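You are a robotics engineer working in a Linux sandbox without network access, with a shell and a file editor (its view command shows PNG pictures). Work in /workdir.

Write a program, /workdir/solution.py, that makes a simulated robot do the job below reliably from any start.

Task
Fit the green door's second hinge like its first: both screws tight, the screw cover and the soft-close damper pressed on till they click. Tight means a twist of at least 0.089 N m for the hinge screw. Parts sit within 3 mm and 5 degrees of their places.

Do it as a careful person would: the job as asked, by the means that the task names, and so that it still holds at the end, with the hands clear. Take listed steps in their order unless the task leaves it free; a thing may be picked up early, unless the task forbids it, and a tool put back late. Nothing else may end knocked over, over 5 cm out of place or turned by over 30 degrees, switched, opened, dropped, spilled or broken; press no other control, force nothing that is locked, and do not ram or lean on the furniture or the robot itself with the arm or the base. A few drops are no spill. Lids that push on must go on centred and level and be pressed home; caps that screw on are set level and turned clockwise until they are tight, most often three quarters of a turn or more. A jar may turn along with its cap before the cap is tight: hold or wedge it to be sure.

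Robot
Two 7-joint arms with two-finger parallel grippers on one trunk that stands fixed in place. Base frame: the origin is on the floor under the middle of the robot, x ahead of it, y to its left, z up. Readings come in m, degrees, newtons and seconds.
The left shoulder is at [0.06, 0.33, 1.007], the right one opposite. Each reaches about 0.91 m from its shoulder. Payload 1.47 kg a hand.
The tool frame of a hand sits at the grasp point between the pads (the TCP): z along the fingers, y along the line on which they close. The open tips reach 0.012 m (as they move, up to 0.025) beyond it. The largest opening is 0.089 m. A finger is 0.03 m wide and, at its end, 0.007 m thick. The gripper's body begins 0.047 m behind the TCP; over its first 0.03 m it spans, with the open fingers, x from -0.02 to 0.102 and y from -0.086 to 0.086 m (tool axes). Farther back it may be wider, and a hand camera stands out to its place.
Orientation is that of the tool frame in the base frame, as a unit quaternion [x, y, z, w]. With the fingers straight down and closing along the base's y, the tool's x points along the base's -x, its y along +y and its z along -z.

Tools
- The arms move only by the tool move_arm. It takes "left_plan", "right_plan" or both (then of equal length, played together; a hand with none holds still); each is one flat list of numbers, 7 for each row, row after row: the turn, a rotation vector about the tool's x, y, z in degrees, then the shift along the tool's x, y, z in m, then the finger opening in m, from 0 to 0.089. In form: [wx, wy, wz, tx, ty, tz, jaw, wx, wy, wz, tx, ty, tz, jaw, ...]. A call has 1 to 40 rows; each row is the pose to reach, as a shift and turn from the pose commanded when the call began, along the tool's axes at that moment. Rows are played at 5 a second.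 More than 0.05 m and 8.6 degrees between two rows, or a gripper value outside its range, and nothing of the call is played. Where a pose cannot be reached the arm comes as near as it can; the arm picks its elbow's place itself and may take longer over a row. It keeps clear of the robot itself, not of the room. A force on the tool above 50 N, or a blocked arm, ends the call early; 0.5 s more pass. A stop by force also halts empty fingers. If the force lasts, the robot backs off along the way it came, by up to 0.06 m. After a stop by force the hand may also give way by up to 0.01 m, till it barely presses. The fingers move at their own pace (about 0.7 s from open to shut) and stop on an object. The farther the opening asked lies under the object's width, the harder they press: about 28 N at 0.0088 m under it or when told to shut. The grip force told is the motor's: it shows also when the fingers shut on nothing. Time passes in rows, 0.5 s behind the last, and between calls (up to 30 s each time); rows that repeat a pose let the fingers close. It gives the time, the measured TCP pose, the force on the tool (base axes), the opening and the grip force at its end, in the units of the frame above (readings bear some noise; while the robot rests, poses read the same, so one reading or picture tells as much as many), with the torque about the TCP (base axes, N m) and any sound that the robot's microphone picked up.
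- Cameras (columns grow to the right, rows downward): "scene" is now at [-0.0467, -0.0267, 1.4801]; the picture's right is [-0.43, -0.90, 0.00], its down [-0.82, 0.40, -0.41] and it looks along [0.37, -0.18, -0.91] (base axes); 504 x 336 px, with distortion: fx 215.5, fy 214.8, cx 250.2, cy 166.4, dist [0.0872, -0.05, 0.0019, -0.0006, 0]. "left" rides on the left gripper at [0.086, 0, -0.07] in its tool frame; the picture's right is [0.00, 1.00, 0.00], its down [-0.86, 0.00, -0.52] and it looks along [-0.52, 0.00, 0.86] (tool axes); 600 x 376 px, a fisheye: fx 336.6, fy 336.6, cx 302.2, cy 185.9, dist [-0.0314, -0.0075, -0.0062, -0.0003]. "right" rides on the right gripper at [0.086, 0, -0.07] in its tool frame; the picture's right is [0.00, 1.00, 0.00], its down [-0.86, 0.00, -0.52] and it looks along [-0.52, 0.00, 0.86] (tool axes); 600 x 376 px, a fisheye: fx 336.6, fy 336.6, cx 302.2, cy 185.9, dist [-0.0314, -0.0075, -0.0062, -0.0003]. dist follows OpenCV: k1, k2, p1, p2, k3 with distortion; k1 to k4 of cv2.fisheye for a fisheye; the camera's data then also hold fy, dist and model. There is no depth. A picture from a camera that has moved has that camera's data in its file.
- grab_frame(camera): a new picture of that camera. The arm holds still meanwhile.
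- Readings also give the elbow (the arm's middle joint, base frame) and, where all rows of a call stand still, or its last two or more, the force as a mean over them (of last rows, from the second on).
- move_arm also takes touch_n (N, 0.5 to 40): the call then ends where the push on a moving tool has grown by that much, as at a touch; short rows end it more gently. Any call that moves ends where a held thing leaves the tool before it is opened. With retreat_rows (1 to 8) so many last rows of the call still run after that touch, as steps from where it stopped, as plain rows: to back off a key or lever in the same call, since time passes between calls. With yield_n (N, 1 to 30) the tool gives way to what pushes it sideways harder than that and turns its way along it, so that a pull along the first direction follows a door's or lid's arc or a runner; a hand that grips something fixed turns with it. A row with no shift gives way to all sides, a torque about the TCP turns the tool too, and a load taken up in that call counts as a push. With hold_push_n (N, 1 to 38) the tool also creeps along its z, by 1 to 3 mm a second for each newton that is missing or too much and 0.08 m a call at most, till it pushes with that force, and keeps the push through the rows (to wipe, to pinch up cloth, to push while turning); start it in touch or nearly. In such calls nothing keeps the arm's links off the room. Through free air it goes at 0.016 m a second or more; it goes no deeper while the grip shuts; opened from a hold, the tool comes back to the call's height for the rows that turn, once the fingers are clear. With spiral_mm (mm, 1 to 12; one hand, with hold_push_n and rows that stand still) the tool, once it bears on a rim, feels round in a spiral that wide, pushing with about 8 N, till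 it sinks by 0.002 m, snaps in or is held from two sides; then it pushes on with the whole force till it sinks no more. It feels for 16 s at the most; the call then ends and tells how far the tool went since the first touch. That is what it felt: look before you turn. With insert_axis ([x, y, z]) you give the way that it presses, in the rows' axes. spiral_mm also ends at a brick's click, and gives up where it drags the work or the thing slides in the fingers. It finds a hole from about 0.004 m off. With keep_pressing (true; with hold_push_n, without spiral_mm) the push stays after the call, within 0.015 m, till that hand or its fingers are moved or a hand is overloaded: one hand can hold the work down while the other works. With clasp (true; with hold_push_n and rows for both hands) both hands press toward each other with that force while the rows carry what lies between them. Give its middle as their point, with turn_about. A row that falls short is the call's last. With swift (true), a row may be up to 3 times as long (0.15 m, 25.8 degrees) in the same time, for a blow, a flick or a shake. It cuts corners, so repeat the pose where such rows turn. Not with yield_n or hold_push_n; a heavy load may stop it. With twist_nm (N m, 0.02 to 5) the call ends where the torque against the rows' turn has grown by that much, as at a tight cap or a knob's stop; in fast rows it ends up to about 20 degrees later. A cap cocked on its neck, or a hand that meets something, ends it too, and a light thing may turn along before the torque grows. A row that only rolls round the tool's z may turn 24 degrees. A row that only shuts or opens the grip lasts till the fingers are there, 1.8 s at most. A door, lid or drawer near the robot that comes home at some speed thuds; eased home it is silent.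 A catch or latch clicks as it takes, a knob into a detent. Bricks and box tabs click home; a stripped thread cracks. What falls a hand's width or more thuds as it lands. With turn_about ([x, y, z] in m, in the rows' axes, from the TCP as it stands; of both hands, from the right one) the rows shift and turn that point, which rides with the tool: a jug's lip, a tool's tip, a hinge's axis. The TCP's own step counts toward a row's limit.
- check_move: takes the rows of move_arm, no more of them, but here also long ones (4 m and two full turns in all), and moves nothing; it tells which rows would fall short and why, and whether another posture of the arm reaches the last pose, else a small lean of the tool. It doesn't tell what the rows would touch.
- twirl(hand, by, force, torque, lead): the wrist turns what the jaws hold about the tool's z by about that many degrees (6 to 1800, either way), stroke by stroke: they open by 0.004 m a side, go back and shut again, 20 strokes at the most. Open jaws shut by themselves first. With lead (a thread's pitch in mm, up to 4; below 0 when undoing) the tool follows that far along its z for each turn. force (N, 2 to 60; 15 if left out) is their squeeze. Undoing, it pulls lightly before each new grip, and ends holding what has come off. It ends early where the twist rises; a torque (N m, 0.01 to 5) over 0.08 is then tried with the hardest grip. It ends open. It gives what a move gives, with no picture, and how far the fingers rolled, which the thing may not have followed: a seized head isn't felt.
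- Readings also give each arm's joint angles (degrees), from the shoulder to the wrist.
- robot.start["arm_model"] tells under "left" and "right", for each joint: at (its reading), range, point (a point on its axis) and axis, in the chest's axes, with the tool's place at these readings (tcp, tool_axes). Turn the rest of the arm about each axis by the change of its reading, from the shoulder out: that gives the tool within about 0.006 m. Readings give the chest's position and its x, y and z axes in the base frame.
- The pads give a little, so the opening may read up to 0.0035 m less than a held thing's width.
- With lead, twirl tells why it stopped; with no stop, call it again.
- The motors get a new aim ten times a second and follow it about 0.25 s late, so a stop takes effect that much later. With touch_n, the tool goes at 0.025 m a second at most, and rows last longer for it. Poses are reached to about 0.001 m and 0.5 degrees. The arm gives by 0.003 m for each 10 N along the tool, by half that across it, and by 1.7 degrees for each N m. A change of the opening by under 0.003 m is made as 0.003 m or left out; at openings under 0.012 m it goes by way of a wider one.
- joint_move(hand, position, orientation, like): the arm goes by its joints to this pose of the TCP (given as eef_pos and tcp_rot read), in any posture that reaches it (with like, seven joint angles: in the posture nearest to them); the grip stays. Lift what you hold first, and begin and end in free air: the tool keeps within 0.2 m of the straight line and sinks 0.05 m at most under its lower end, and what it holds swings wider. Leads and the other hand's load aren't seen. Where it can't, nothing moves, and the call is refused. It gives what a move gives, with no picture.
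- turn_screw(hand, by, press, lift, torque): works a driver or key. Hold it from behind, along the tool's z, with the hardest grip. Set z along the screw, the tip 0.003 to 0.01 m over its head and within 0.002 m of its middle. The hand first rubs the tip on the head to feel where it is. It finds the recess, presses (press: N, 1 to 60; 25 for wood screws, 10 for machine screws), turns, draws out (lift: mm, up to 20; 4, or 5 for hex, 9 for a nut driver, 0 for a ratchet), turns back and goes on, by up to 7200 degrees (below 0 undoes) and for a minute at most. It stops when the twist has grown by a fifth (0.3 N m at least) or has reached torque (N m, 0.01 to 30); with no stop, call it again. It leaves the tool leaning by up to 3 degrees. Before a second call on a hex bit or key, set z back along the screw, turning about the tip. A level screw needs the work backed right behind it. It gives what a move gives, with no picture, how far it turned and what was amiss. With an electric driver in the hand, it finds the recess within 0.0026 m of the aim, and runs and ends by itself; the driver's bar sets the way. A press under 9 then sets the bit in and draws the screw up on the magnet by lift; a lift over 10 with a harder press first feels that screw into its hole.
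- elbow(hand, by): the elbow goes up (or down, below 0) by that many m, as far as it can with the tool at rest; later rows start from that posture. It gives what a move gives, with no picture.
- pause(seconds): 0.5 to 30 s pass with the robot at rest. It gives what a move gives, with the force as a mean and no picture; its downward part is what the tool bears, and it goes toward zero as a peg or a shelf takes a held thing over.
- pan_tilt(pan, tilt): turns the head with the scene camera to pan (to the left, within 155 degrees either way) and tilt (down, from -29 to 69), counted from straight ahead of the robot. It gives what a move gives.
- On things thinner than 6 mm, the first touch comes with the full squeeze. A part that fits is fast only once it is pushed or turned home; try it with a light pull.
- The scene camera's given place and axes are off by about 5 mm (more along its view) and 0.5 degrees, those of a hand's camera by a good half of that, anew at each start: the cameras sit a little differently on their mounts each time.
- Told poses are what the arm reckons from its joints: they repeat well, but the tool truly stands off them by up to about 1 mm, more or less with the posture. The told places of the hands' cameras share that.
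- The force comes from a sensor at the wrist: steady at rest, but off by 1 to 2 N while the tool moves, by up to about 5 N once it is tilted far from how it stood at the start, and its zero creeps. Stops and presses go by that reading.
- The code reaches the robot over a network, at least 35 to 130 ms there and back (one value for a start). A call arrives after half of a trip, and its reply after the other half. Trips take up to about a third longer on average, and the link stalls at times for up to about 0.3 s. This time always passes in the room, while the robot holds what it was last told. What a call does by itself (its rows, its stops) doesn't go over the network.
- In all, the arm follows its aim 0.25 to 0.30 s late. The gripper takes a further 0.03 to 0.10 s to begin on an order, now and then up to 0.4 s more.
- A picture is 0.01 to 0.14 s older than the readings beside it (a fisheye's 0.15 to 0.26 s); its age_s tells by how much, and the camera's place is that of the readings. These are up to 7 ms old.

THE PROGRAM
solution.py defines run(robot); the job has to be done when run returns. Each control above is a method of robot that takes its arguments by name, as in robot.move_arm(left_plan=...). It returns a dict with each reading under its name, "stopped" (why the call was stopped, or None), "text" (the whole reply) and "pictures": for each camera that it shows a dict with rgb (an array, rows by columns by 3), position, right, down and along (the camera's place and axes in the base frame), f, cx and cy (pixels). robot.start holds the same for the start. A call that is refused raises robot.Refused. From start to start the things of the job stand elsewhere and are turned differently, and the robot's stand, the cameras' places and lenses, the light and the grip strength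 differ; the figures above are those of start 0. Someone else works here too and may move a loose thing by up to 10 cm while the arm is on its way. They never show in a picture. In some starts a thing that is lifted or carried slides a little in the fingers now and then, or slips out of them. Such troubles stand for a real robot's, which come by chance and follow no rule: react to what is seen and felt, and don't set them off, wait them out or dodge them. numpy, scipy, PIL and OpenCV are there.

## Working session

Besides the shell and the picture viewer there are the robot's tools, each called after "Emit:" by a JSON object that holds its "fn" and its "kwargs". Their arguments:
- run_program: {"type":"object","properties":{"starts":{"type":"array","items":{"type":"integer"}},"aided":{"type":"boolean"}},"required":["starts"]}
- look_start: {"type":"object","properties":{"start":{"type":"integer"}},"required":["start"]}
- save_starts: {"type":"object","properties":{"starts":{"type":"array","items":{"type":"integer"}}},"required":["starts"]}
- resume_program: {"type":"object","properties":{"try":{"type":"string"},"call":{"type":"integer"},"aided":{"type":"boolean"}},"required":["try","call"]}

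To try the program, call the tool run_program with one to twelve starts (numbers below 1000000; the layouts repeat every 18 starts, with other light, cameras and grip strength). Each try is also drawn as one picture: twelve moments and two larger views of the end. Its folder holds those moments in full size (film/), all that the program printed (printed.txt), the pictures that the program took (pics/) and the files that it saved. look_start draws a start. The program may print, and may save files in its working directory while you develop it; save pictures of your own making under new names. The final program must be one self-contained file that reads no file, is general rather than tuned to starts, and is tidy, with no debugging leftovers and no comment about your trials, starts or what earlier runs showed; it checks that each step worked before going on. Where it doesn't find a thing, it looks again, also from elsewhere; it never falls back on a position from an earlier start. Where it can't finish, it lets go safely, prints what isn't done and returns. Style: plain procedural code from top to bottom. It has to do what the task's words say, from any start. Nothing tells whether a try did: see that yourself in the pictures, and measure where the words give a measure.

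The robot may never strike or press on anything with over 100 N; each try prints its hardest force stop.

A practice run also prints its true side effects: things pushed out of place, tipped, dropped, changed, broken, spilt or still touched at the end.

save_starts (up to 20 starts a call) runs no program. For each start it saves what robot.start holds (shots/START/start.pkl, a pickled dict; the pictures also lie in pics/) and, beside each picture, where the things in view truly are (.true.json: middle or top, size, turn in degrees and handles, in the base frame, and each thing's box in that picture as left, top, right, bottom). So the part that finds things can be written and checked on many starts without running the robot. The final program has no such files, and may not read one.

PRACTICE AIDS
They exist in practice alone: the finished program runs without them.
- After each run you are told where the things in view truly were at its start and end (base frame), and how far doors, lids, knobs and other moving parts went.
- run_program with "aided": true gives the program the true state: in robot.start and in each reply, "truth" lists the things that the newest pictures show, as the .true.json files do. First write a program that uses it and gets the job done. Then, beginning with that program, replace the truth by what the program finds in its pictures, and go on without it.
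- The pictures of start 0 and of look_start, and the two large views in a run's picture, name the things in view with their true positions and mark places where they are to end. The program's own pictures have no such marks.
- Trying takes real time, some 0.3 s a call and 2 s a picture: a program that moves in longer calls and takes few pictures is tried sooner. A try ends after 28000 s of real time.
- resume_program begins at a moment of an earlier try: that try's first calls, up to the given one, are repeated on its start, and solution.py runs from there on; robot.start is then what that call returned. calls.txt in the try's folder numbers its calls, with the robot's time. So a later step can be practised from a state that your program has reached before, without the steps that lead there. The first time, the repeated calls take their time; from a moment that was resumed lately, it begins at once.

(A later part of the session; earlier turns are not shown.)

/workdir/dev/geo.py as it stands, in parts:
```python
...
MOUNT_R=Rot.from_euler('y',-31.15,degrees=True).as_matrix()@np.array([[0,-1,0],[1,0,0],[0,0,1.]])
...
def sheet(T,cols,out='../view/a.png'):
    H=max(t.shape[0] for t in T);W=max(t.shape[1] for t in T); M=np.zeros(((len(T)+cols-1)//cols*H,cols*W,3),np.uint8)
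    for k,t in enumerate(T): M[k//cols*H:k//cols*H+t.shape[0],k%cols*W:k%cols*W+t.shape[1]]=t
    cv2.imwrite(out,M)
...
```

View /workdir/view/a.png

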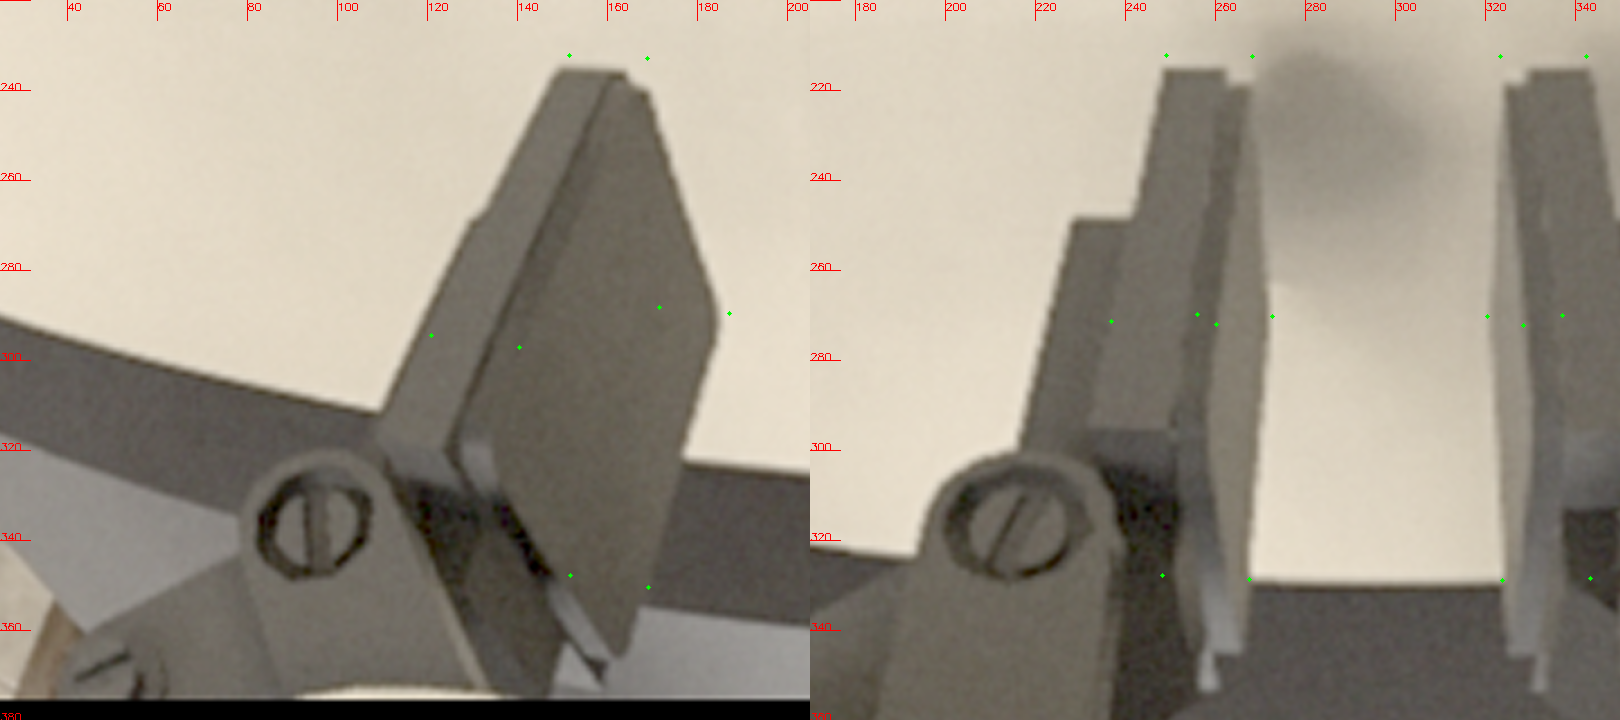

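```bash
mkdir -p /workdir/src; cd /workdir/src; cat > 10_geom.py <<'E'
# ---------------------------------------------------------------- geometry

def frame(position=(0, 0, 0), rotation=np.eye(3)):
    pose = np.eye(4)
    pose[:3, :3], pose[:3, 3] = rotation, position
    return pose


def shift(x=0.0, y=0.0, z=0.0):
    return frame((x, y, z))


def turn(axis, degrees):
    return frame(rotation=Rotation.from_euler(axis, degrees, degrees=True).as_matrix())


def nudge(six):
    """The pose made of a shift (m) and a rotation vector (rad)."""
    return frame(six[:3], Rotation.from_rotvec(six[3:]).as_matrix())


def apply(pose, points):
    return np.asarray(points, float) @ pose[:3, :3].T + pose[:3, 3]


def unit(v):
    return v / (np.linalg.norm(v, axis=-1, keepdims=True) + 1e-12)


def wrap(degrees):
    return (degrees + 180.0) % 360.0 - 180.0


def heading(vector):
    return float(np.degrees(np.arctan2(vector[1], vector[0])))


def angle_of(pose):
    return float(np.degrees(Rotation.from_matrix(pose[:3, :3]).magnitude()))


def tilt_of(pose):
    return float(np.degrees(np.arccos(np.clip(abs(pose[2, 2]), 0, 1))))


def upright(position, facing):
    """A tool pose with the fingers straight down and the camera's side toward the heading `facing`."""
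    return shift(*position) @ turn("z", facing) @ FLIP


def tip_reach(jaw):
    """How far the finger tips stand beyond the TCP at this opening."""
    return float(np.interp(jaw, [0.0, 0.02, 0.04, 0.06, 0.075, 0.089], [0.0251, 0.0253, 0.0241, 0.0209, 0.0171, 0.012]))


def lens_pose(view):
    return view["tool"] @ STATE["mount"][view["hand"]]


def to_pixels(view, local):
    """Pixels of points given in the camera's own axes."""
    across = np.hypot(local[..., 0], local[..., 1]) + 1e-9
    angle = np.minimum(np.arctan2(across, local[..., 2]), 1.25)
    k, a2 = view["dist"], angle * angle
    scale = angle * (1 + a2 * (k[0] + a2 * (k[1] + a2 * (k[2] + a2 * k[3])))) / across
    return np.stack([view["cx"] + view["f"] * scale * local[..., 0], view["cy"] + view["fy"] * scale * local[..., 1]], -1)


def project(view, points):
    return to_pixels(view, apply(inv(lens_pose(view)), points))


def sight_lines(view, pixels):
    pixels = np.asarray(pixels, float)
    a, b = (pixels[..., 0] - view["cx"]) / view["f"], (pixels[..., 1] - view["cy"]) / view["fy"]
    bent, k = np.hypot(a, b) + 1e-9, view["dist"]
    angle = bent
    for _ in range(10):
        a2 = angle * angle
        angle = bent / (1 + a2 * (k[0] + a2 * (k[1] + a2 * (k[2] + a2 * k[3]))))
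    local = np.stack([np.sin(angle) * a / bent, np.sin(angle) * b / bent, np.cos(angle)], -1)
    return local @ lens_pose(view)[:3, :3].T


def on_level(view, pixels, height):
    """Where the sight lines of these pixels meet a level plane."""
    eye, lines = lens_pose(view)[:3, 3], sight_lines(view, pixels)
    return eye + lines * ((height - eye[2]) / lines[..., 2])[..., None]


def sample(image, pixels):
    flat = np.ascontiguousarray(pixels.reshape(-1, 2), np.float32)
    padded = np.concatenate([flat, np.zeros((-len(flat) % 512, 2), np.float32)]).reshape(-1, 512, 2)
    values = cv2.remap(image, padded, None, cv2.INTER_LINEAR, borderMode=cv2.BORDER_REPLICATE)
    return values.reshape((-1,) + image.shape[2:])[:len(flat)].reshape(pixels.shape[:-1] + image.shape[2:])


def inside_picture(view, pixels, margin=3):
    rows, columns = view["rgb"].shape[:2]
    u, v = pixels[..., 0], pixels[..., 1]
    return (u > margin) & (u < columns - 1 - margin) & (v > margin) & (v < rows - 1 - margin)


def hidden_by(boxes, points, eye):
    """Which of the points lie behind one of the boxes (low corner, high corner), seen from the eye."""
    hidden = np.zeros(len(points), bool)
    step = 1.0 / np.where(np.abs(eye - points) < 1e-9, 1e-9, eye - points)
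    for low, high in boxes:
        a, b = (low - points) * step, (high - points) * step
        enter, leave = np.minimum(a, b).max(1), np.maximum(a, b).min(1)
        hidden |= (enter < leave) & (leave > 0) & (enter < 1)
    return hidden


def finger_boxes(jaw, grown=0.0):
    """The fingers and their links as boxes in the tool frame."""
    tip, inner, boxes = tip_reach(jaw), jaw / 2, []
    for half, near, far, back, front in ((0.016, 0.0, 0.007, -0.047, 0.0), (0.012, 0.0, 0.0125, -0.047, -0.012),
                                         (0.019, 0.003, 0.022, -0.056, -0.031), (0.019, 0.0, 0.045, -0.09, -0.048)):
        for side in (1, -1):
            ys = sorted((side * (inner + near), side * (inner + far)))
            boxes.append([np.array([-half, ys[0], tip + back]) - grown, np.array([half, ys[1], tip + front]) + grown])
    return np.array(boxes)


def behind_fingers(view, points, grown=0.0008):
    return hidden_by(finger_boxes(view["jaw"], grown), apply(inv(view["tool"]), points), STATE["mount"][view["hand"]][:3, 3])

E
cat > 20_fit.py <<'E'
# ---------------------------------------------------------------- edge models and their fit to pictures

def line(start, end, weight=1.0, spacing=1.5):
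    """Samples along a straight edge given in mm: rows of point, direction and weight."""
    start, end = np.array(start, float), np.array(end, float)
    count = max(2, int(round(np.linalg.norm(end - start) / spacing)))
    points = start + (end - start) * ((np.arange(count) + 0.5) / count)[:, None]
    return np.c_[points * MM, np.tile(unit(end - start), (count, 1)), np.full(count, weight)]


def arc(centre, radius, first=0, last=360, weight=1.0, axis=2, spacing=1.5):
    count = max(10, int(round(np.radians(last - first) * radius / spacing)))
    a = np.radians(first + (last - first) * (np.arange(count) + 0.5) / count)
    ring = np.roll(np.c_[np.cos(a), np.sin(a), 0 * a], axis + 1, axis=1)
    along = np.roll(np.c_[-np.sin(a), np.cos(a), 0 * a], axis + 1, axis=1)
    return np.c_[(np.array(centre, float) + radius * ring) * MM, along, np.full(count, weight)]


def rectangle(x0, x1, y0, y1, z, weight=1.0, trim=0.8):
    return np.vstack([line((x0 + trim, y, z), (x1 - trim, y, z), weight) for y in (y0, y1)]
                     + [line((x, y0 + trim, z), (x, y1 - trim, z), weight) for x in (x0, x1)])


def box_edges(x0, x1, y0, y1, z0, z1, weight=1.0, lower=0.5):
    posts = [line((x, y, z0 + 0.8), (x, y, z1 - 0.8), weight * lower) for x in (x0, x1) for y in (y0, y1)]
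    return np.vstack([rectangle(x0, x1, y0, y1, z1, weight), rectangle(x0, x1, y0, y1, z0, weight * lower)] + posts)


def model(edges, solids=(), rods=()):
    """Edges, the boxes that can hide them (x0, x1, y0, y1, z0, z1) and round rods (start, end, radius), all in mm."""
    boxes = np.array(solids, float).reshape(-1, 3, 2).transpose(0, 2, 1) * MM
    return {"edges": np.vstack(edges), "boxes": boxes, "rods": rods}


def visible_edges(shape, pose, view):
    """The edge samples of a model that this view shows, with the outlines of its rods."""
    eye = apply(inv(pose), lens_pose(view)[:3, 3])
    parts = [shape["edges"]]
    for start, end, radius in shape["rods"]:
        start, end = np.array(start, float), np.array(end, float)
        aside = unit(np.cross(end - start, eye / MM - (start + end) / 2)) * radius
        parts += [line(start + side * aside, end + side * aside, spacing=1.0) for side in (1, -1)]
    edges = np.vstack(parts)
    shrunk = shape["boxes"] + np.array([0.0003, -0.0003])[:, None]
    points = apply(pose, edges[:, :3])
    shown = ~hidden_by(shrunk, edges[:, :3], eye) & inside_picture(view, project(view, points))
    shown &= np.abs((unit(eye - edges[:, :3]) * edges[:, 3:6]).sum(1)) < 0.94
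    if not shape.get("is_hand"):
        shown &= ~behind_fingers(view, points)
    return edges[shown]


def edge_normals(view, in_lens, edges):
    pixels = to_pixels(view, apply(in_lens, edges[:, :3]))
    along = unit(to_pixels(view, apply(in_lens, edges[:, :3] + 0.0005 * edges[:, 3:6])) - pixels)
    return pixels, along, np.c_[-along[:, 1], along[:, 0]]


def nearest_edges(view, pixels, along, normals, reach):
    """For each sample: how far across (px) the best picture edge lies, and how clear it is (0 to 1)."""
    steps = np.arange(-reach - 1.5, reach + 1.51, 0.5)
    spots = pixels[:, None] + steps[None, :, None] * normals[:, None]
    profile = sum(sample(view["tone"], spots + s * along[:, None]) for s in (-1.2, 0.0, 1.2)) / 3
    slope = np.linalg.norm(profile[:, 2:] - profile[:, :-2], axis=2)
    middle, steps = slope[:, 1:-1], steps[2:-2]
    level = np.linalg.norm(profile[:, 2:-2], axis=2) + 25.0
    clear = 1 - np.exp(-np.maximum(middle - view["noise"], 0) / level / 0.05)
    peaks = (middle >= slope[:, :-2]) & (middle > slope[:, 2:])
    best = (peaks * (clear + 0.1 * middle / level) * np.exp(-0.5 * (steps / (0.8 * reach)) ** 2)).argmax(1)
    row = np.arange(len(best))
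    before, top, after = slope[row, best], slope[row, best + 1], slope[row, best + 2]
    fine = np.clip(0.25 * (before - after) / np.minimum(before - 2 * top + after, -1e-6), -0.25, 0.25)
    return steps[best] + fine, (clear * peaks)[row, best]


def fit_pose(shape, views, pose, freedom, reaches=(6, 4, 3, 2, 1.5, 1.5)):
    """Pulls a model onto the pictures' edges. `freedom` is how far each of its six motions may plausibly go
    (mm and degrees, model axes). Returns the pose and the share of its edges that the pictures confirm."""
    spread = np.maximum(np.array(freedom, float), 1e-4) * np.repeat([MM, np.pi / 180], 3)
    first, share = pose, 0.0
    for reach in reaches:
        slopes, gaps, clears, weights = [], [], [], []
        for view in views:
            edges = visible_edges(shape, pose, view)
            if len(edges) < 4:
                continue
            in_lens = inv(lens_pose(view)) @ pose
            pixels, along, normals = edge_normals(view, in_lens, edges)
            gap, clear = nearest_edges(view, pixels, along, normals, reach)
            moved = [to_pixels(view, apply(in_lens @ step, edges[:, :3])) - pixels for step in SMALL_STEPS]
            slopes.append(np.stack([(m * normals).sum(1) for m in moved], 1) / 1e-5)
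            gaps.append(gap), clears.append(clear), weights.append(edges[:, 6])
        if not slopes:
            return pose, 0.0
        slopes, gaps, clears, weights = (np.concatenate(x) for x in (slopes, gaps, clears, weights))
        gone = inv(first) @ pose
        gone = np.r_[gone[:3, 3], Rotation.from_matrix(gone[:3, :3]).as_rotvec()]
        step = np.zeros(6)
        for _ in range(5):
            trust = 0.5 * weights * clears / (1 + ((gaps - slopes @ step) / (0.35 * reach)) ** 2) ** 1.5
            step = np.linalg.solve(slopes.T @ (slopes * trust[:, None]) + np.diag(spread ** -2),
                                   slopes.T @ (trust * gaps) - gone * spread ** -2)
        pose = pose @ nudge(step)
        share = float((weights * clears * np.exp(-0.5 * ((gaps - slopes @ step) / 0.7) ** 2)).sum() / weights.sum())
    return pose, share


def make_view(picture, hand, tool, jaw):
    view = {key: picture[key] for key in ("rgb", "f", "fy", "cx", "cy", "dist")}
    tone = cv2.GaussianBlur(picture["rgb"].astype(np.float32), (0, 0), 0.6)
    grain = np.linalg.norm(tone[:, 1:] - tone[:, :-1], axis=2)
    view.update(hand=hand, tool=tool, jaw=jaw, tone=tone, noise=1.2 * float(np.median(grain)))
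    return view

E
cat > 00_head.py <<'E'
"""Fits the door's second cup hinge: hinge into its bore, two screws, screw cover, soft-close damper."""
import cv2
import numpy as np
from numpy.linalg import inv
from scipy import ndimage
from scipy.spatial.transform import Rotation

MM = 0.001
FLIP = np.diag([1.0, -1.0, -1.0, 1.0])
STATE = {}

E
cat > 25_models.py <<'E'
SMALL_STEPS = [nudge(1e-5 * np.eye(6)[k]) for k in range(6)]
NOMINAL_MOUNT = shift(0.086, 0.0, -0.07) @ turn("y", -31.15) @ turn("z", 90)
E
cd ../dev; cat > lib.py <<'E'
import glob,pickle,sys
exec(''.join(open(f).read() for f in sorted(glob.glob('/workdir/src/*.py'))))
from scipy.optimize import least_squares
import geo
from geo import sheet
np.set_printoptions(precision=4,suppress=True,linewidth=200)
STATE['mount']={'left':NOMINAL_MOUNT,'right':NOMINAL_MOUNT}
def old_mount(x): return frame(geo.MOUNT_P+x[:3],geo.MOUNT_R@Rotation.from_rotvec(x[3:6]).as_matrix())
def old_views(run,x,name):
    L=pickle.load(open(f'/workdir/runs/{run}/log.pkl','rb')); STATE['mount'][name]=old_mount(x)
    return [make_view(l['cam'],name,frame(l['p'],l['R']),l['jaw']) for l in L]
def overlay(shape,pose,view,size=360,pad=12,title='',gamma=.7):
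    e=visible_edges(shape,pose,view); uv=project(view,apply(pose,e[:,:3] if len(e)>3 else shape['edges'][:,:3]))
    c=(uv.min(0)+uv.max(0))/2; w=min(600,(uv.max(0)-uv.min(0)).max()+2*pad); k=size/w
    M=np.array([[k,0,size/2-c[0]*k],[0,k,size/2-c[1]*k]]); t=cv2.warpAffine((255*(view['rgb'][:,:,::-1]/255.)**gamma).astype(np.uint8),M,(size,size),flags=cv2.INTER_CUBIC)
    if len(e)>3:
        for u,v in uv@M[:,:2].T+M[:,2]: cv2.circle(t,(int(u*16),int(v*16)),14,(0,0,255),-1,cv2.LINE_AA,4)
    cv2.putText(t,title,(2,12),0,.42,(0,255,255),1); return t
def fit_dims(make,d0,groups,iters=(5,3,2,2,1.5,1.5),sig=1.5,free=(5,5,5,5,5,5)):
    """groups: list of [views,pose]; d0: dict of dims"""
    keys=list(d0); d=np.array([d0[k] for k in keys],float); D0=d.copy(); n=len(d)
    for reach in iters:
        sh=make(**dict(zip(keys,d))); J=[];G=[];W=[]
        for gi,(views,pose) in enumerate(groups):
            for v in views:
                eye=apply(inv(pose),lens_pose(v)[:3,3])
                def alle(s):
                    parts=[s['edges']]
                    for a,b,r in s['rods']:
                        a,b=np.array(a,float),np.array(b,float); q=unit(np.cross(b-a,eye/MM-(a+b)/2))*r
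                        parts+=[line(a+sd*q,b+sd*q,spacing=1.0) for sd in(1,-1)]
                    return np.vstack(parts)
                A=alle(sh); e=visible_edges(sh,pose,v)
                if len(e)<4: continue
                idx=np.array([np.argmin(np.abs(A[:,:6]-r[:6]).sum(1)) for r in e])
                il=inv(lens_pose(v))@pose; px,al,nr=edge_normals(v,il,e); g,c=nearest_edges(v,px,al,nr,reach)
                j=np.zeros((len(e),n+6*len(groups)))
                for k in range(n):
                    for h in(1e-4,-1e-4):
                        dd=d.copy(); dd[k]+=h; B=alle(make(**dict(zip(keys,dd))))
                        if len(B)==len(A): j[:,k]=((to_pixels(v,apply(il,B[idx,:3]))-px)*nr).sum(1)/h; break
                for k in range(6): j[:,n+6*gi+k]=((to_pixels(v,apply(il@SMALL_STEPS[k],e[:,:3]))-px)*nr).sum(1)/1e-5
                J.append(j);G.append(g);W.append(c*e[:,6])
        J=np.vstack(J);G=np.concatenate(G);W=np.concatenate(W); s=np.zeros(J.shape[1])
        pr=np.r_[np.full(n,sig**-2.),np.tile((np.maximum(free,1e-4)*np.repeat([MM,np.pi/180],3))**-2,len(groups))]
        for _ in range(6):
            t=W/(1+((G-J@s)/(.35*reach))**2)**1.5; s=np.linalg.solve(J.T@(J*t[:,None])+np.diag(pr),J.T@(t*G)-np.r_[(d-D0)*sig**-2,np.zeros(6*len(groups))])
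        d+=s[:n]
        for gi,g in enumerate(groups): g[1]=g[1]@nudge(s[n+6*gi:n+6*gi+6])
    print({k:round(float(x),2) for k,x in zip(keys,d)},'med',np.median(np.abs(G-J@s)[W>.3]))
    return make(**dict(zip(keys,d)))
def show(p): return np.r_[p[:3,3]*1000,Rotation.from_matrix(p[:3,:3]).as_euler('ZYX',degrees=True)].round(2)
E
cat > d1.py <<'E'
from lib import *
A=old_views('003_start0',np.load('x003_tool.npy'),'a'); B=old_views('004_start14',np.load('x004.npy'),'b')
def hinge(a0,a1,aw,az0,az1,w0,w1,ww,sx,f0,f1,fw,fz,hr,cr,l0,l1,lw,lz,p0,p1,pw):
    t=2.0
    return model([box_edges(a0,a1,-aw,aw,az0,az1),rectangle(w0,w1,-ww,ww,az1),arc((sx,0,az1),3.0,weight=.3),
      line((f1,-fw+1,t),(f1,-5,t)),line((f1,5,t),(f1,fw-1,t))]+[e for s in(1,-1) for e in(line((f0+.8,s*fw,t),(f1-.8,s*fw,t)),line((f0,s*19.5,t),(f0,s*(fw-.8),t)),arc((9.5,s*22.5,t),hr),
      line((a1+.5,s*lw,lz),(l1-1,s*lw,lz),.5),line((p0,s*pw,t),(p1-.5,s*pw,t),.5))]+[arc((0,0,t),cr,90,270),line((l1,-lw+1,lz),(l1,lw-1,lz),.5),line((p1,-pw,t),(p1,pw,t),.5)],
      [(a0,a1,-aw,aw,az0,az1),(l0,l1,-lw,lw,3.5,lz),(f0,f1,-fw,fw,0,t)])
d0=dict(a0=-71.5,a1=-21.3,aw=8,az0=8.5,az1=20.5,w0=-50,w1=-38,ww=3.2,sx=-61.5,f0=1.5,f1=17.5,fw=31,fz=2,hr=3,cr=18.7,l0=-26,l1=-5,lw=5.7,lz=11,p0=-14,p1=-.5,pw=8)
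P=shift(.302,0,.752)@turn('z',156)@turn('x',19)@shift(0,.0267,-.0045)@turn('z',90)
idx=[0,1,2,3,4,6,10,11,13,14]
P,s=fit_pose(hinge(**d0),[B[i] for i in idx],P,(3,3,3,3,3,3));print(s)
g=[[[B[i] for i in idx],P]]
sh=fit_dims(hinge,d0,g); print(show(g[0][1]))
sheet([overlay(sh,g[0][1],B[i],400,title=str(i)) for i in idx[1:9]],4)
E
python3 d1.py
```

```text
0.6042708438673148
{'a0': -71.37, 'a1': -20.3, 'aw': 7.96, 'az0': 8.62, 'az1': 20.95, 'w0': -49.6, 'w1': -37.55, 'ww': 3.51, 'sx': -61.56, 'f0': 1.41, 'f1': 17.89, 'fw': 30.96, 'fz': 2.0, 'hr': 2.89, 'cr': 18.94, 'l0': -26.0, 'l1': -4.49, 'lw': 5.06, 'lz': 10.84, 'p0': -14.0, 'p1': -0.36, 'pw': 8.42} med 0.32900936908582057
[ 291.64  -24.4   755.25 -114.09  -18.73   -0.04]
```

View /workdir/view/a.png

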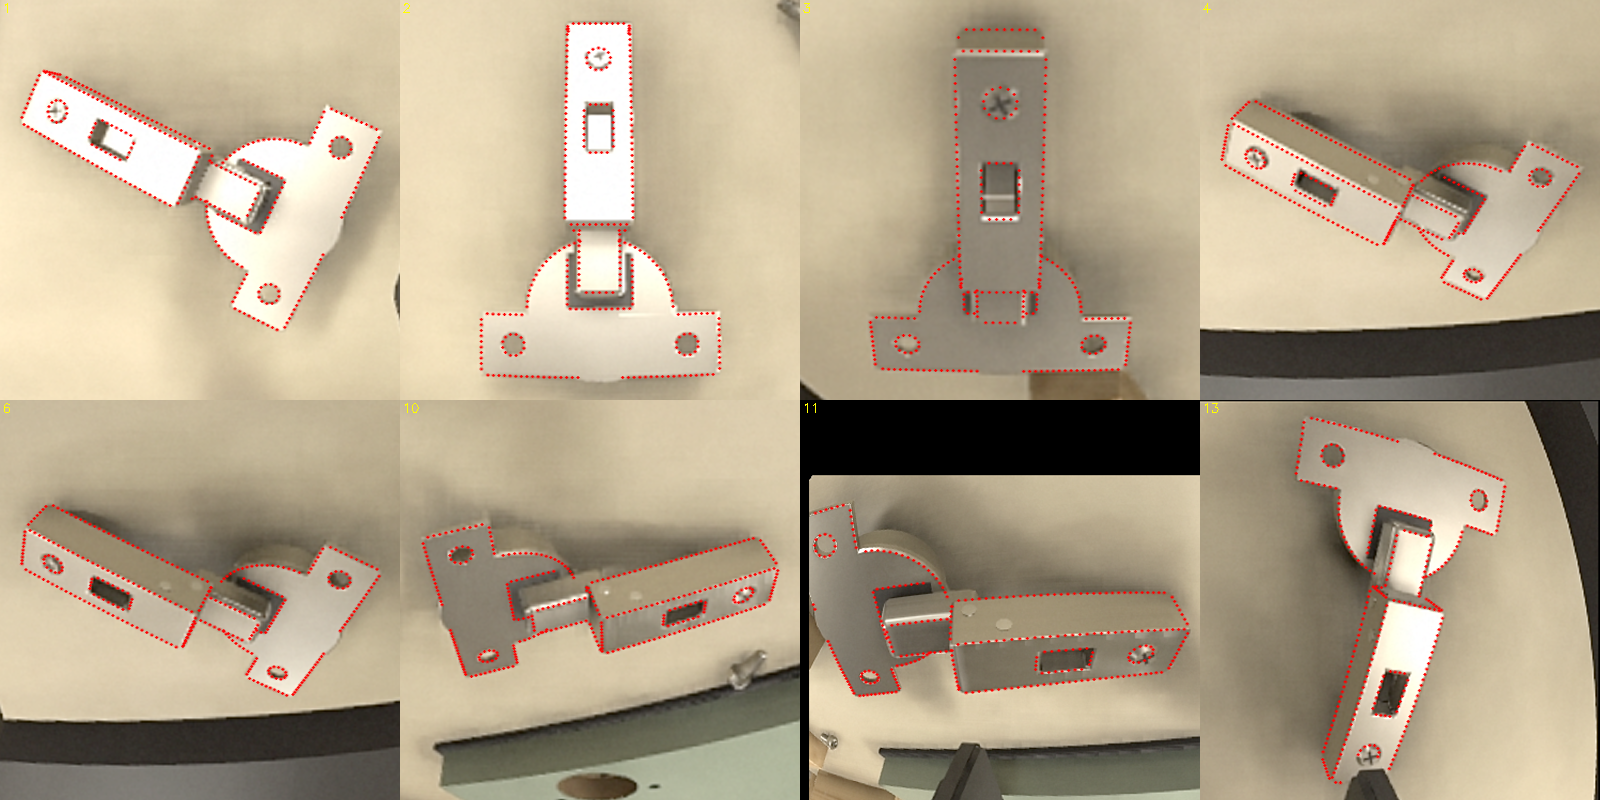

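```bash
cd /workdir/dev; cat > d2.py <<'E'
from lib import *
A=old_views('003_start0',np.load('x003_tool.npy'),'a'); B=old_views('004_start14',np.load('x004.npy'),'b')
T=[]
def damper(hl,hw,top,mid,sl,sw,pl,pr,pz,sk):
    return model([box_edges(-hl,hl,-hw,hw,mid,top)[:-0 or None]]+[line((-sl+.8,s*sw,0),(sl-.8,s*sw,0),.5) for s in(1,-1)]+[line((a*sl,s*w,.8),(a*sl,s*w,mid-1.5),.5) for s in(1,-1) for a in(1,-1) for w in (sw,sk)]+[arc((pl,0,pz),pr,axis=0,weight=.5)],
       [(-hl,hl,-hw,hw,mid,top),(-sl,sl,sk,sw,0,mid+1),(-sl,sl,-sw,-sk,0,mid+1),(hl-1,pl,-pr*.75,pr*.75,pz-pr*.75,pz+pr*.75)],[((hl+1,0,pz),(pl-1,0,pz),pr)])
d0=dict(hl=15.5,hw=10.5,top=22,mid=11,sl=14,sw=10.6,pl=29,pr=4.3,pz=17,sk=8.3)
P=shift(.282,.062,.74)@turn('z',227)@shift(-.0068)
V=[A[i] for i in(17,18,19,20,21,22,24,14,15,16)]
g=[[V,fit_pose(damper(**d0),V,P,(3,3,0,0,0,3))[0]]]
sh=fit_dims(damper,d0,g,free=(5,5,0,0,0,5)); print(show(g[0][1]))
T+=[overlay(sh,g[0][1],v,270) for v in V[:4]]
V=[A[i] for i in(9,10,11,12,13,14,15,16)]
P=shift(.4147-.04,.105,.762+.0105)
P,s=fit_pose(sh,V,P,(3,3,3,0,0,0));print('damper on hinge 1',show(P)-[414.7,105,762,0,0,0],s); T+=[overlay(sh,P,V[i],270) for i in(5,6)]
def cover(hl,hw,top): return model([box_edges(-hw,hw,-hl,hl,0,top)],[(-hw,hw,-hl,hl,0,top)])
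d0=dict(hl=31,hw=8.5,top=10)
V2=[A[i] for i in(17,18,23,24,25,26,27,28,29)]
g=[[V2,fit_pose(cover(**d0),V2,shift(.274,-.059,.74)@turn('z',102),(3,3,0,0,0,3))[0]]]
sh=fit_dims(cover,d0,g,free=(5,5,0,0,0,5)); print(show(g[0][1])); T+=[overlay(sh,g[0][1],V2[i],270) for i in(2,4)]
P,s=fit_pose(sh,V,shift(.4242,.105,.764),(3,3,3,0,0,0));print('cover on hinge 1',show(P)-[414.7,105,762,0,0,0],s);T+=[overlay(sh,P,V[i],270) for i in(3,5)]
def screw(hr,hh,sr,sl):
    return model([arc((0,0,0),hr,axis=0,weight=.7,spacing=1),arc((-hh,0,0),hr*.8,axis=0,weight=.5,spacing=1),arc((sl,0,0),sr*.9,axis=0,weight=.5,spacing=1)],[(-hh,0,-hr*.75,hr*.75,-hr*.75,hr*.75),(0,sl,-sr*.75,sr*.75,-sr*.75,sr*.75)],[((.5,0,0),(sl-.3,0,0),sr),((-hh+1,0,0),(0,0,0),hr)])
d0=dict(hr=4.3,hh=3.5,sr=2.1,sl=12)
V1=[A[i] for i in(23,24,27,28,29,30,31)]; V3=[B[i] for i in (1,2,3,4,6)]
P1=shift(.351,-.068,.7434)@turn('z',-23-35)@turn('y',12)@shift(-.0045); P3=shift(.375,.023,.7434)@turn('z',171+90+180+33)@turn('y',12)@shift(-.0045)
g=[[V1,fit_pose(screw(**d0),V1,P1,(2,2,1,0,3,10))[0]],[V3,fit_pose(screw(**d0),V3,P3,(2,2,1,0,3,10))[0]]]
sh=fit_dims(screw,d0,g,free=(2,2,1,0,3,10),iters=(3,2,2,1.5,1.5),sig=.5); print(show(g[0][1]),show(g[1][1])); T+=[overlay(sh,g[0][1],v,270,pad=6) for v in V1[:6]]+[overlay(sh,g[1][1],v,270,pad=6) for v in V3[:2]]
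sheet(T,6)
E
python3 d2.py
```

```text
{'hl': 15.16, 'hw': 10.58, 'top': 21.33, 'mid': 9.92, 'sl': 14.26, 'sw': 10.63, 'pl': 28.14, 'pr': 4.51, 'pz': 15.59, 'sk': 8.61} med 0.35588261673691973
[ 286.86   67.21  740.   -132.77   -0.      0.  ]
damper on hinge 1 [-40.94   0.17  11.89  -0.     0.    -0.  ] 0.5418744847834317
{'hl': 30.67, 'hw': 8.11, 'top': 9.87} med 0.2999700967286379
[274.1  -58.48 740.   101.92   0.     0.  ]
cover on hinge 1 [ 9.48  0.26  1.74 -0.    0.   -0.  ] 0.5890934445977015
{'hr': 4.49, 'hh': 3.99, 'sr': 2.36, 'sl': 11.77} med 0.46507440418437124
[349.23 -64.87 744.21 -61.86  13.17  -0.82] [376.94  19.94 744.21 119.41  12.16   1.14]
```

View /workdir/view/a.png

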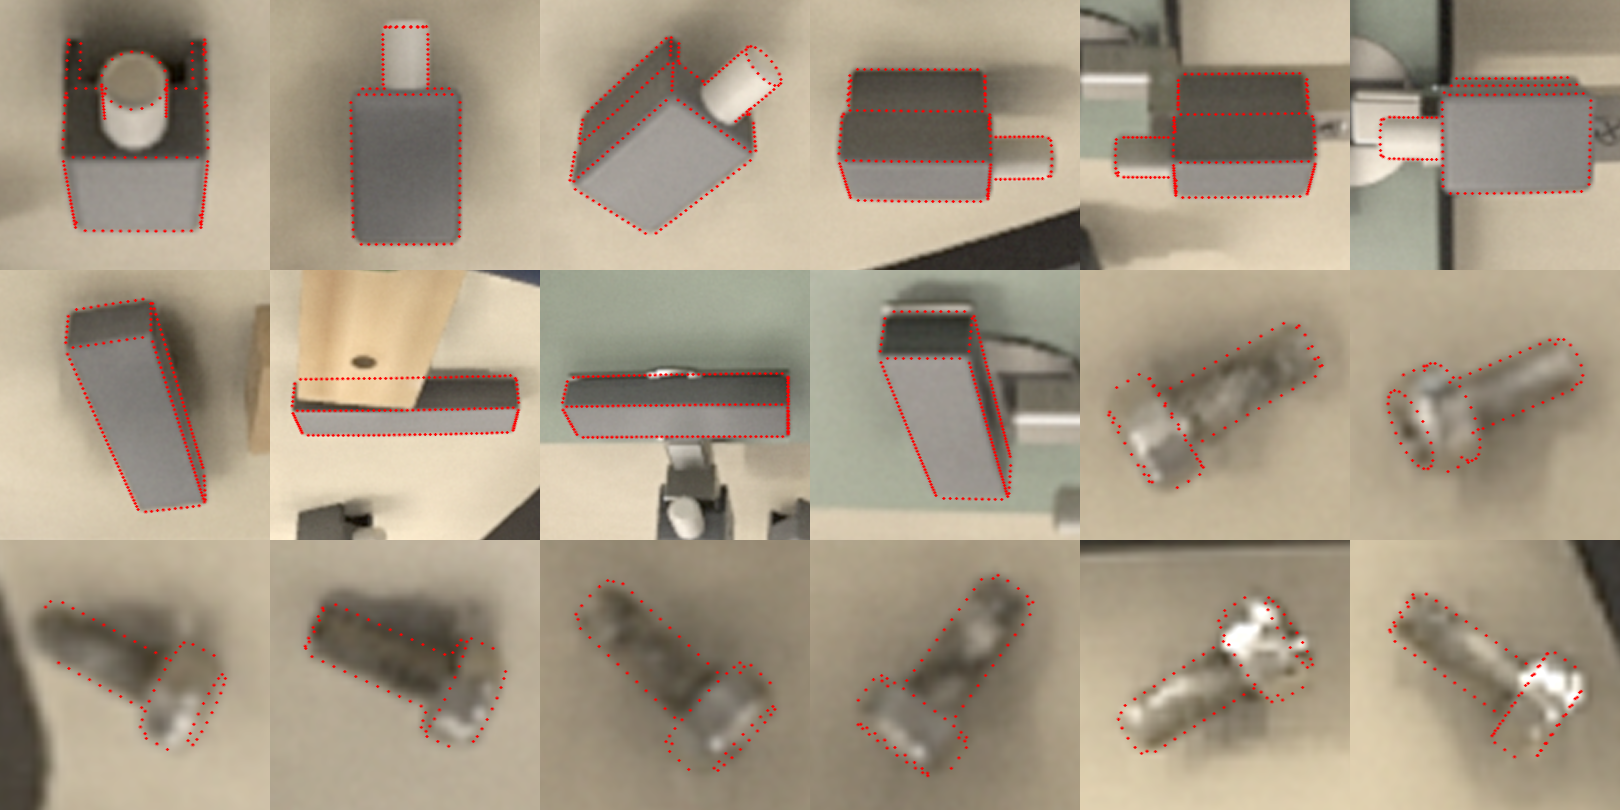

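```bash
cd /workdir/dev; cat > d3.py <<'E'
from lib import *
A=old_views('003_start0',np.load('x003_tool.npy'),'a'); B=old_views('004_start14',np.load('x004.npy'),'b')
def meanview(V,hand):
    pic=dict(V[0]); pic['rgb']=np.mean([v['rgb'] for v in V],0).astype(np.float32); return make_view(pic,hand,np.eye(4),.0887)
a=meanview([A[i] for i in(1,2,5,6,7,9,10,15,18,24,29,30)],'a'); b=meanview([B[i] for i in(0,1,2,13,15,17,18)],'b')
def fingers(y1,y1b,y2,y2b,y3,y3b,y4,y4b,z5,y6,z6,r6):
    E=[]
    for s in(1,-1):
        E+=[line((-10,s*y1,11),(10,s*y1b,11),spacing=.7),line((-15,s*y2,5),(-15,s*y2b,-24),spacing=1),line((16,s*y3,7),(16,s*y3b,-1),spacing=.7),line((9,s*y4,-3),(9,s*y4b,-12),spacing=.7),line((15,s*47.3,z5),(15,s*50.8,z5),spacing=.4)]
        c=arc((19,s*y6,z6),r6,20 if s>0 else 90,90 if s>0 else 160,axis=0,spacing=.7); E.append(c)
    m=model(E); m['is_hand']=True; return m
d0=dict(y1=44.8,y1b=44.8,y2=44.8,y2b=44.8,y3=51.5,y3b=51.5,y4=56.5,y4b=56.5,z5=11,y6=57,z6=-28,r6=5.5)
for k in range(1):
    for v in (a,):
        for uv,xx in [((96,337),19),((96,320),19),((130,269),9),((110,311),9)]:
            e=lens_pose(v)[:3,3]; l=sight_lines(v,np.array(uv,float)); print(uv,(e+l*(xx*MM-e[0])/l[0])*1000)
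d0.update(y6=53.5,z6=-26.5,r6=5)
g=[[[a,b],np.eye(4)]]
sh=fit_dims(fingers,d0,g,free=(0,0,0,0,0,0),iters=(6,5,4,3,2,2,1.5,1.5),sig=3)
for v in(a,b): v['rgb']=v['rgb'].astype(np.uint8)
sheet([overlay(sh,np.eye(4),v,900,gamma=.5)[280:620] for v in(a,b)],2)
for v,n in((a,'a'),(b,'b')):
    true=STATE['mount'][n]; STATE['mount'][n]=NOMINAL_MOUNT
    s2=dict(sh); e=sh['edges'].copy(); e[:,:3]=apply(inv(NOMINAL_MOUNT),e[:,:3]); e[:,3:6]=e[:,3:6]@NOMINAL_MOUNT[:3,:3]; s2['edges']=e
    P,s=fit_pose(s2,[v],NOMINAL_MOUNT,(4,4,4,.4,.4,.4),(14,12,8,6,4,3,2,1.5,1.5)); M=NOMINAL_MOUNT@inv(P)@NOMINAL_MOUNT
    print(s,show(inv(true)@M), [(apply(M@inv(true),q)-q)*1000 for q in([0,0,.02],[0,0,.2])])
E
python3 d3.py
```

```text
(96, 337) [ 19.     -50.3397 -36.888 ]
(96, 320) [ 19.     -52.6799 -31.4829]
(130, 269) [  9.     -57.0315  -1.4211]
(110, 311) [  9.     -57.1236 -20.7061]
{'y1': 44.6, 'y1b': 44.57, 'y2': 44.74, 'y2b': 44.7, 'y3': 51.32, 'y3b': 51.3, 'y4': 57.44, 'y4b': 57.47, 'z5': 10.86, 'y6': 52.89, 'z6': -25.44, 'r6': 5.47} med 0.25019852001023485
0.8969073694592102 [-0.06  0.19  0.   -0.04 -0.01  0.16] [array([ 0.0948, -0.0701,  0.1449]), array([ 0.5989, -0.1775,  0.1441])]
0.8666866091200284 [-0.28  0.47 -0.42 -0.01  0.03  0.2 ] [array([ 0.1141, -0.2203, -0.2957]), array([ 0.7456, -0.1569, -0.2968])]
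```

View /workdir/view/a.png

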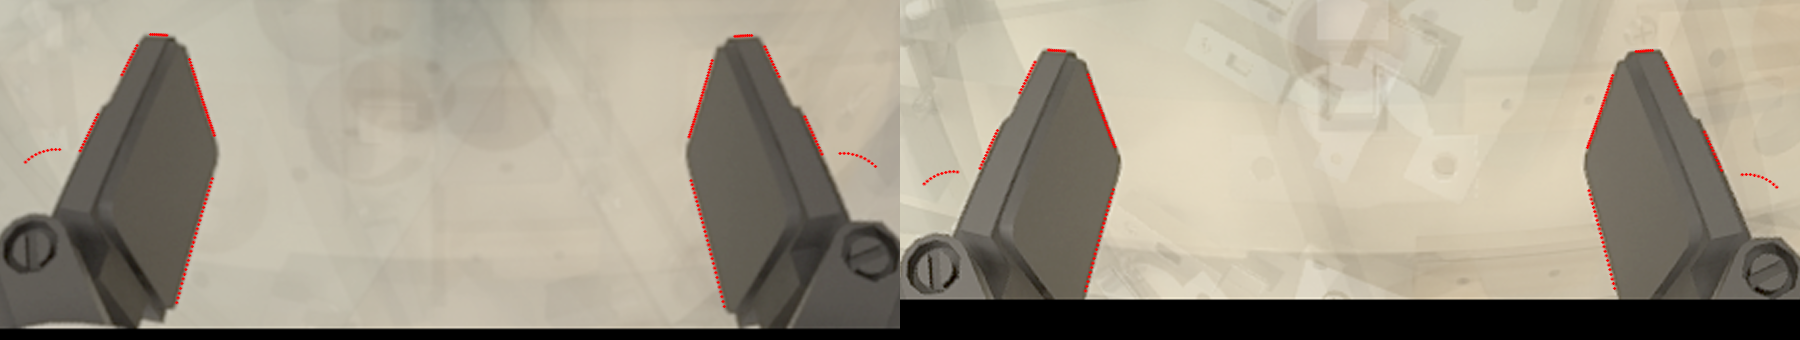

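```bash
cd /workdir/dev; python3 - <<'E'
s=open('d3.py').read()
s=s.replace("c=arc((19,s*y6,z6),r6,20 if s>0 else 90,90 if s>0 else 160,axis=0,spacing=.7); E.append(c)","E+=[arc((18,s*y6,z6),r6,10 if s>0 else 90,90 if s>0 else 170,axis=0,spacing=.4),arc((18,s*y6,z6),r7,axis=0,spacing=.5,weight=.5)]")
s=s.replace("y6,z6,r6):","y6,z6,r6,r7):").replace("d0.update(y6=53.5,z6=-26.5,r6=5)","d0.update(y6=50.7,z6=-36.6,r6=5,r7=3.3)")
open('d3.py','w').write(s)
E
python3 d3.py | tail -4
```

```text
(110, 311) [  9.     -57.1236 -20.7061]
{'y1': 44.6, 'y1b': 44.57, 'y2': 44.74, 'y2b': 44.7, 'y3': 51.32, 'y3b': 51.3, 'y4': 57.44, 'y4b': 57.47, 'z5': 10.86, 'y6': 50.86, 'z6': -36.11, 'r6': 5.19, 'r7': 3.35} med 0.36178500080115983
0.8388594657391867 [-0.36  0.51 -0.14 -0.07  0.11  0.32] [array([ 0.155 , -0.0891,  0.097 ]), array([1.1604, 0.0852, 0.0941])]
0.8480569707553945 [-0.55  0.64 -0.53 -0.02  0.14  0.29] [array([ 0.1542, -0.2403, -0.3472]), array([ 1.0576,  0.1101, -0.3499])]
```

View /workdir/view/a.png

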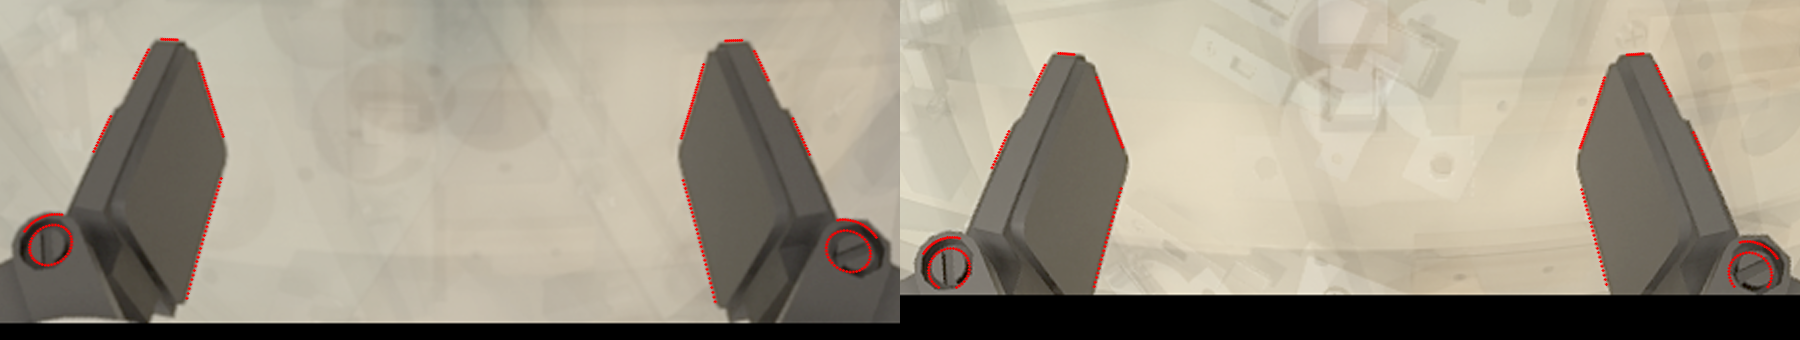

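```bash
cd /workdir
cat > dev/build.sh <<'E'
#!/bin/bash
cd /workdir; cat src/*.py "$@" > solution.py; python3 -m py_compile solution.py
E
chmod +x dev/build.sh
cat > src/40_motion.py <<'E'
# ---------------------------------------------------------------- moving the arms

def note(reply):
    STATE["reading"] = reply
    return reply


def tool_pose(hand):
    reading = STATE["reading"]
    return frame(reading[hand + "_eef_pos"], Rotation.from_quat(reading[hand + "_tcp_rot"]).as_matrix())


def opening(hand):
    return float(STATE["reading"][hand + "_gripper_width"])


def facing_of(pose):
    """The heading that the camera's side has once the tool's lean is taken out."""
    lean = Rotation.align_vectors([[0, 0, -1.0]], [pose[:3, 2]])[0]
    return heading(lean.apply(pose[:3, 0]))


def twist_of(hand, pose):
    """About what the last joint has to give for this pose: 0 with the camera facing away from the shoulder."""
    wrist = apply(pose, [0, 0, -0.22])
    return wrap(heading(wrist - SHOULDER[hand]) - facing_of(pose))


def swing(hand, start, end):
    """The turn about the vertical from one pose to the other that keeps the last joint off its end stops."""
    bearings = [heading(apply(pose, [0, 0, -0.22]) - SHOULDER[hand]) for pose in (start, end)]
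    return wrap(bearings[1] - bearings[0]) - (twist_of(hand, end) - twist_of(hand, start))


def between(hand, start, end, stride=0.04, degrees=8.0):
    """Evenly spaced poses from start (left out) to end."""
    spin = swing(hand, start, end)
    if abs(wrap(spin)) < 30 and np.linalg.norm(end[:3, 3] - start[:3, 3]) < 0.05 and abs(spin) > 320:
        spin = wrap(spin)
    lean = Rotation.from_matrix((inv(turn("z", spin) @ start) @ end)[:3, :3]).as_rotvec()
    way = end[:3, 3] - start[:3, 3]
    count = int(np.ceil(max(1, np.linalg.norm(way) / stride, (abs(spin) + np.degrees(np.linalg.norm(lean))) / degrees)))
    return [frame(start[:3, 3] + t * way, (turn("z", t * spin) @ start @ nudge(np.r_[0, 0, 0, t * lean]))[:3, :3])
            for t in np.arange(1, count + 1) / count]


def rows_for(hand, poses, jaw):
    start, rows = inv(tool_pose(hand)), []
    for pose in poses:
        step = start @ pose
        rows += [*Rotation.from_matrix(step[:3, :3]).as_rotvec(degrees=True), *step[:3, 3], jaw]
    return [float(value) for value in rows]


def play(robot, hand, poses, jaw=None, **options):
    """Sends the hand through these poses. Returns the last reply."""
    if jaw is not None:
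        STATE["jaw"][hand] = float(np.clip(jaw, 0.0, OPEN))
    for first in range(0, len(poses), 38):
        plan = {hand + "_plan": rows_for(hand, poses[first:first + 38], STATE["jaw"][hand])}
        if note(robot.move_arm(**plan, **options))["stopped"]:
            break
    return STATE["reading"]


def miss(hand, goal):
    error = inv(goal) @ tool_pose(hand)
    return np.linalg.norm(error[:3, 3]), angle_of(error)


def move(robot, hand, *stops, jaw=None, stride=0.04, rest=1, **options):
    """Moves in straight legs through the stops. Tells whether the hand got there."""
    poses = [tool_pose(hand)]
    for stop in stops:
        poses += between(hand, poses[-1], stop, stride)
    reply = play(robot, hand, poses[1:] + poses[-1:] * rest, jaw, **options)
    distance, angle = miss(hand, stops[-1])
    return not reply["stopped"] and distance < 0.004 and angle < 2.0


def settle(robot, hand, goal, within=0.00025):
    """Takes out what is left of the position error after a move in free air."""
    for _ in range(4):
        distance, angle = miss(hand, goal)
        if distance < within and angle < 0.3:
            break
        move(robot, hand, goal)


def set_jaw(robot, hand, jaw):
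    play(robot, hand, [tool_pose(hand)] * 2, jaw)
    return opening(hand)


def look(robot, hand):
    return make_view(robot.grab_frame(camera=hand)["pictures"][hand], hand, tool_pose(hand), opening(hand))


def take_posture(robot, hand, pose):
    """Goes by the joints, high above the bench, into the plain elbow-up posture."""
    sign = 1 if hand == "right" else -1
    like = [sign * heading(pose[:3, 3] - SHOULDER[hand]), -20, 0, 120, 0, 75, sign * twist_of(hand, pose)]
    note(robot.joint_move(hand=hand, position=pose[:3, 3].tolist(), like=[float(v) for v in like],
                          orientation=Rotation.from_matrix(pose[:3, :3]).as_quat().tolist()))

E
python3 - <<'E'
s=open('/workdir/src/00_head.py').read()
s=s.replace("STATE = {}\n",'''OPEN = 0.089
SHOULDER = {"left": np.array([0.06, 0.33, 1.007]), "right": np.array([0.06, -0.33, 1.007])}
STATE = {}
''')
open('/workdir/src/00_head.py','w').write(s)
E
cat > dev/ex2.py <<'E'
import pickle
def run(robot):
    note(robot.start); STATE.update(jaw={'left':OPEN,'right':OPEN},mount={'left':NOMINAL_MOUNT,'right':NOMINAL_MOUNT}); LOG=[]
    def shot(h):
        r=robot.grab_frame(camera=h); LOG.append(dict(pic=r['pictures'][h],hand=h,tool=tool_pose(h),jaw=opening(h),truth=r.get('truth'),q=STATE['reading'][h+'_joint angles']))
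    park={'left':upright((.25,.52,1.1),45),'right':upright((.25,-.52,1.1),-45)}
    for h in('left','right'):
        p=tool_pose(h); p[2,3]=1.11; move(robot,h,p); take_posture(robot,h,park[h])
    for h,views in(('right',[((.40,-.24,1.03),0),((.40,-.04,1.03),0),((.40,-.06,1.03),100),((.36,-.2,1.03),-80)]),('left',[((.40,.16,1.03),0),((.40,-.1,1.03),0),((.40,.06,1.03),-100),((.36,.08,1.03),80)])):
        for p,f in views:
            ok=move(robot,h,upright(p,f),rest=2); shot(h)
            if not ok: print('short',h,p,f,miss(h,upright(p,f)),STATE['reading'][h+'_joint angles'])
        move(robot,h,park[h])
    pickle.dump(LOG,open('log.pkl','wb'))
E
dev/build.sh dev/ex2.py
```

```text
(no output)
```

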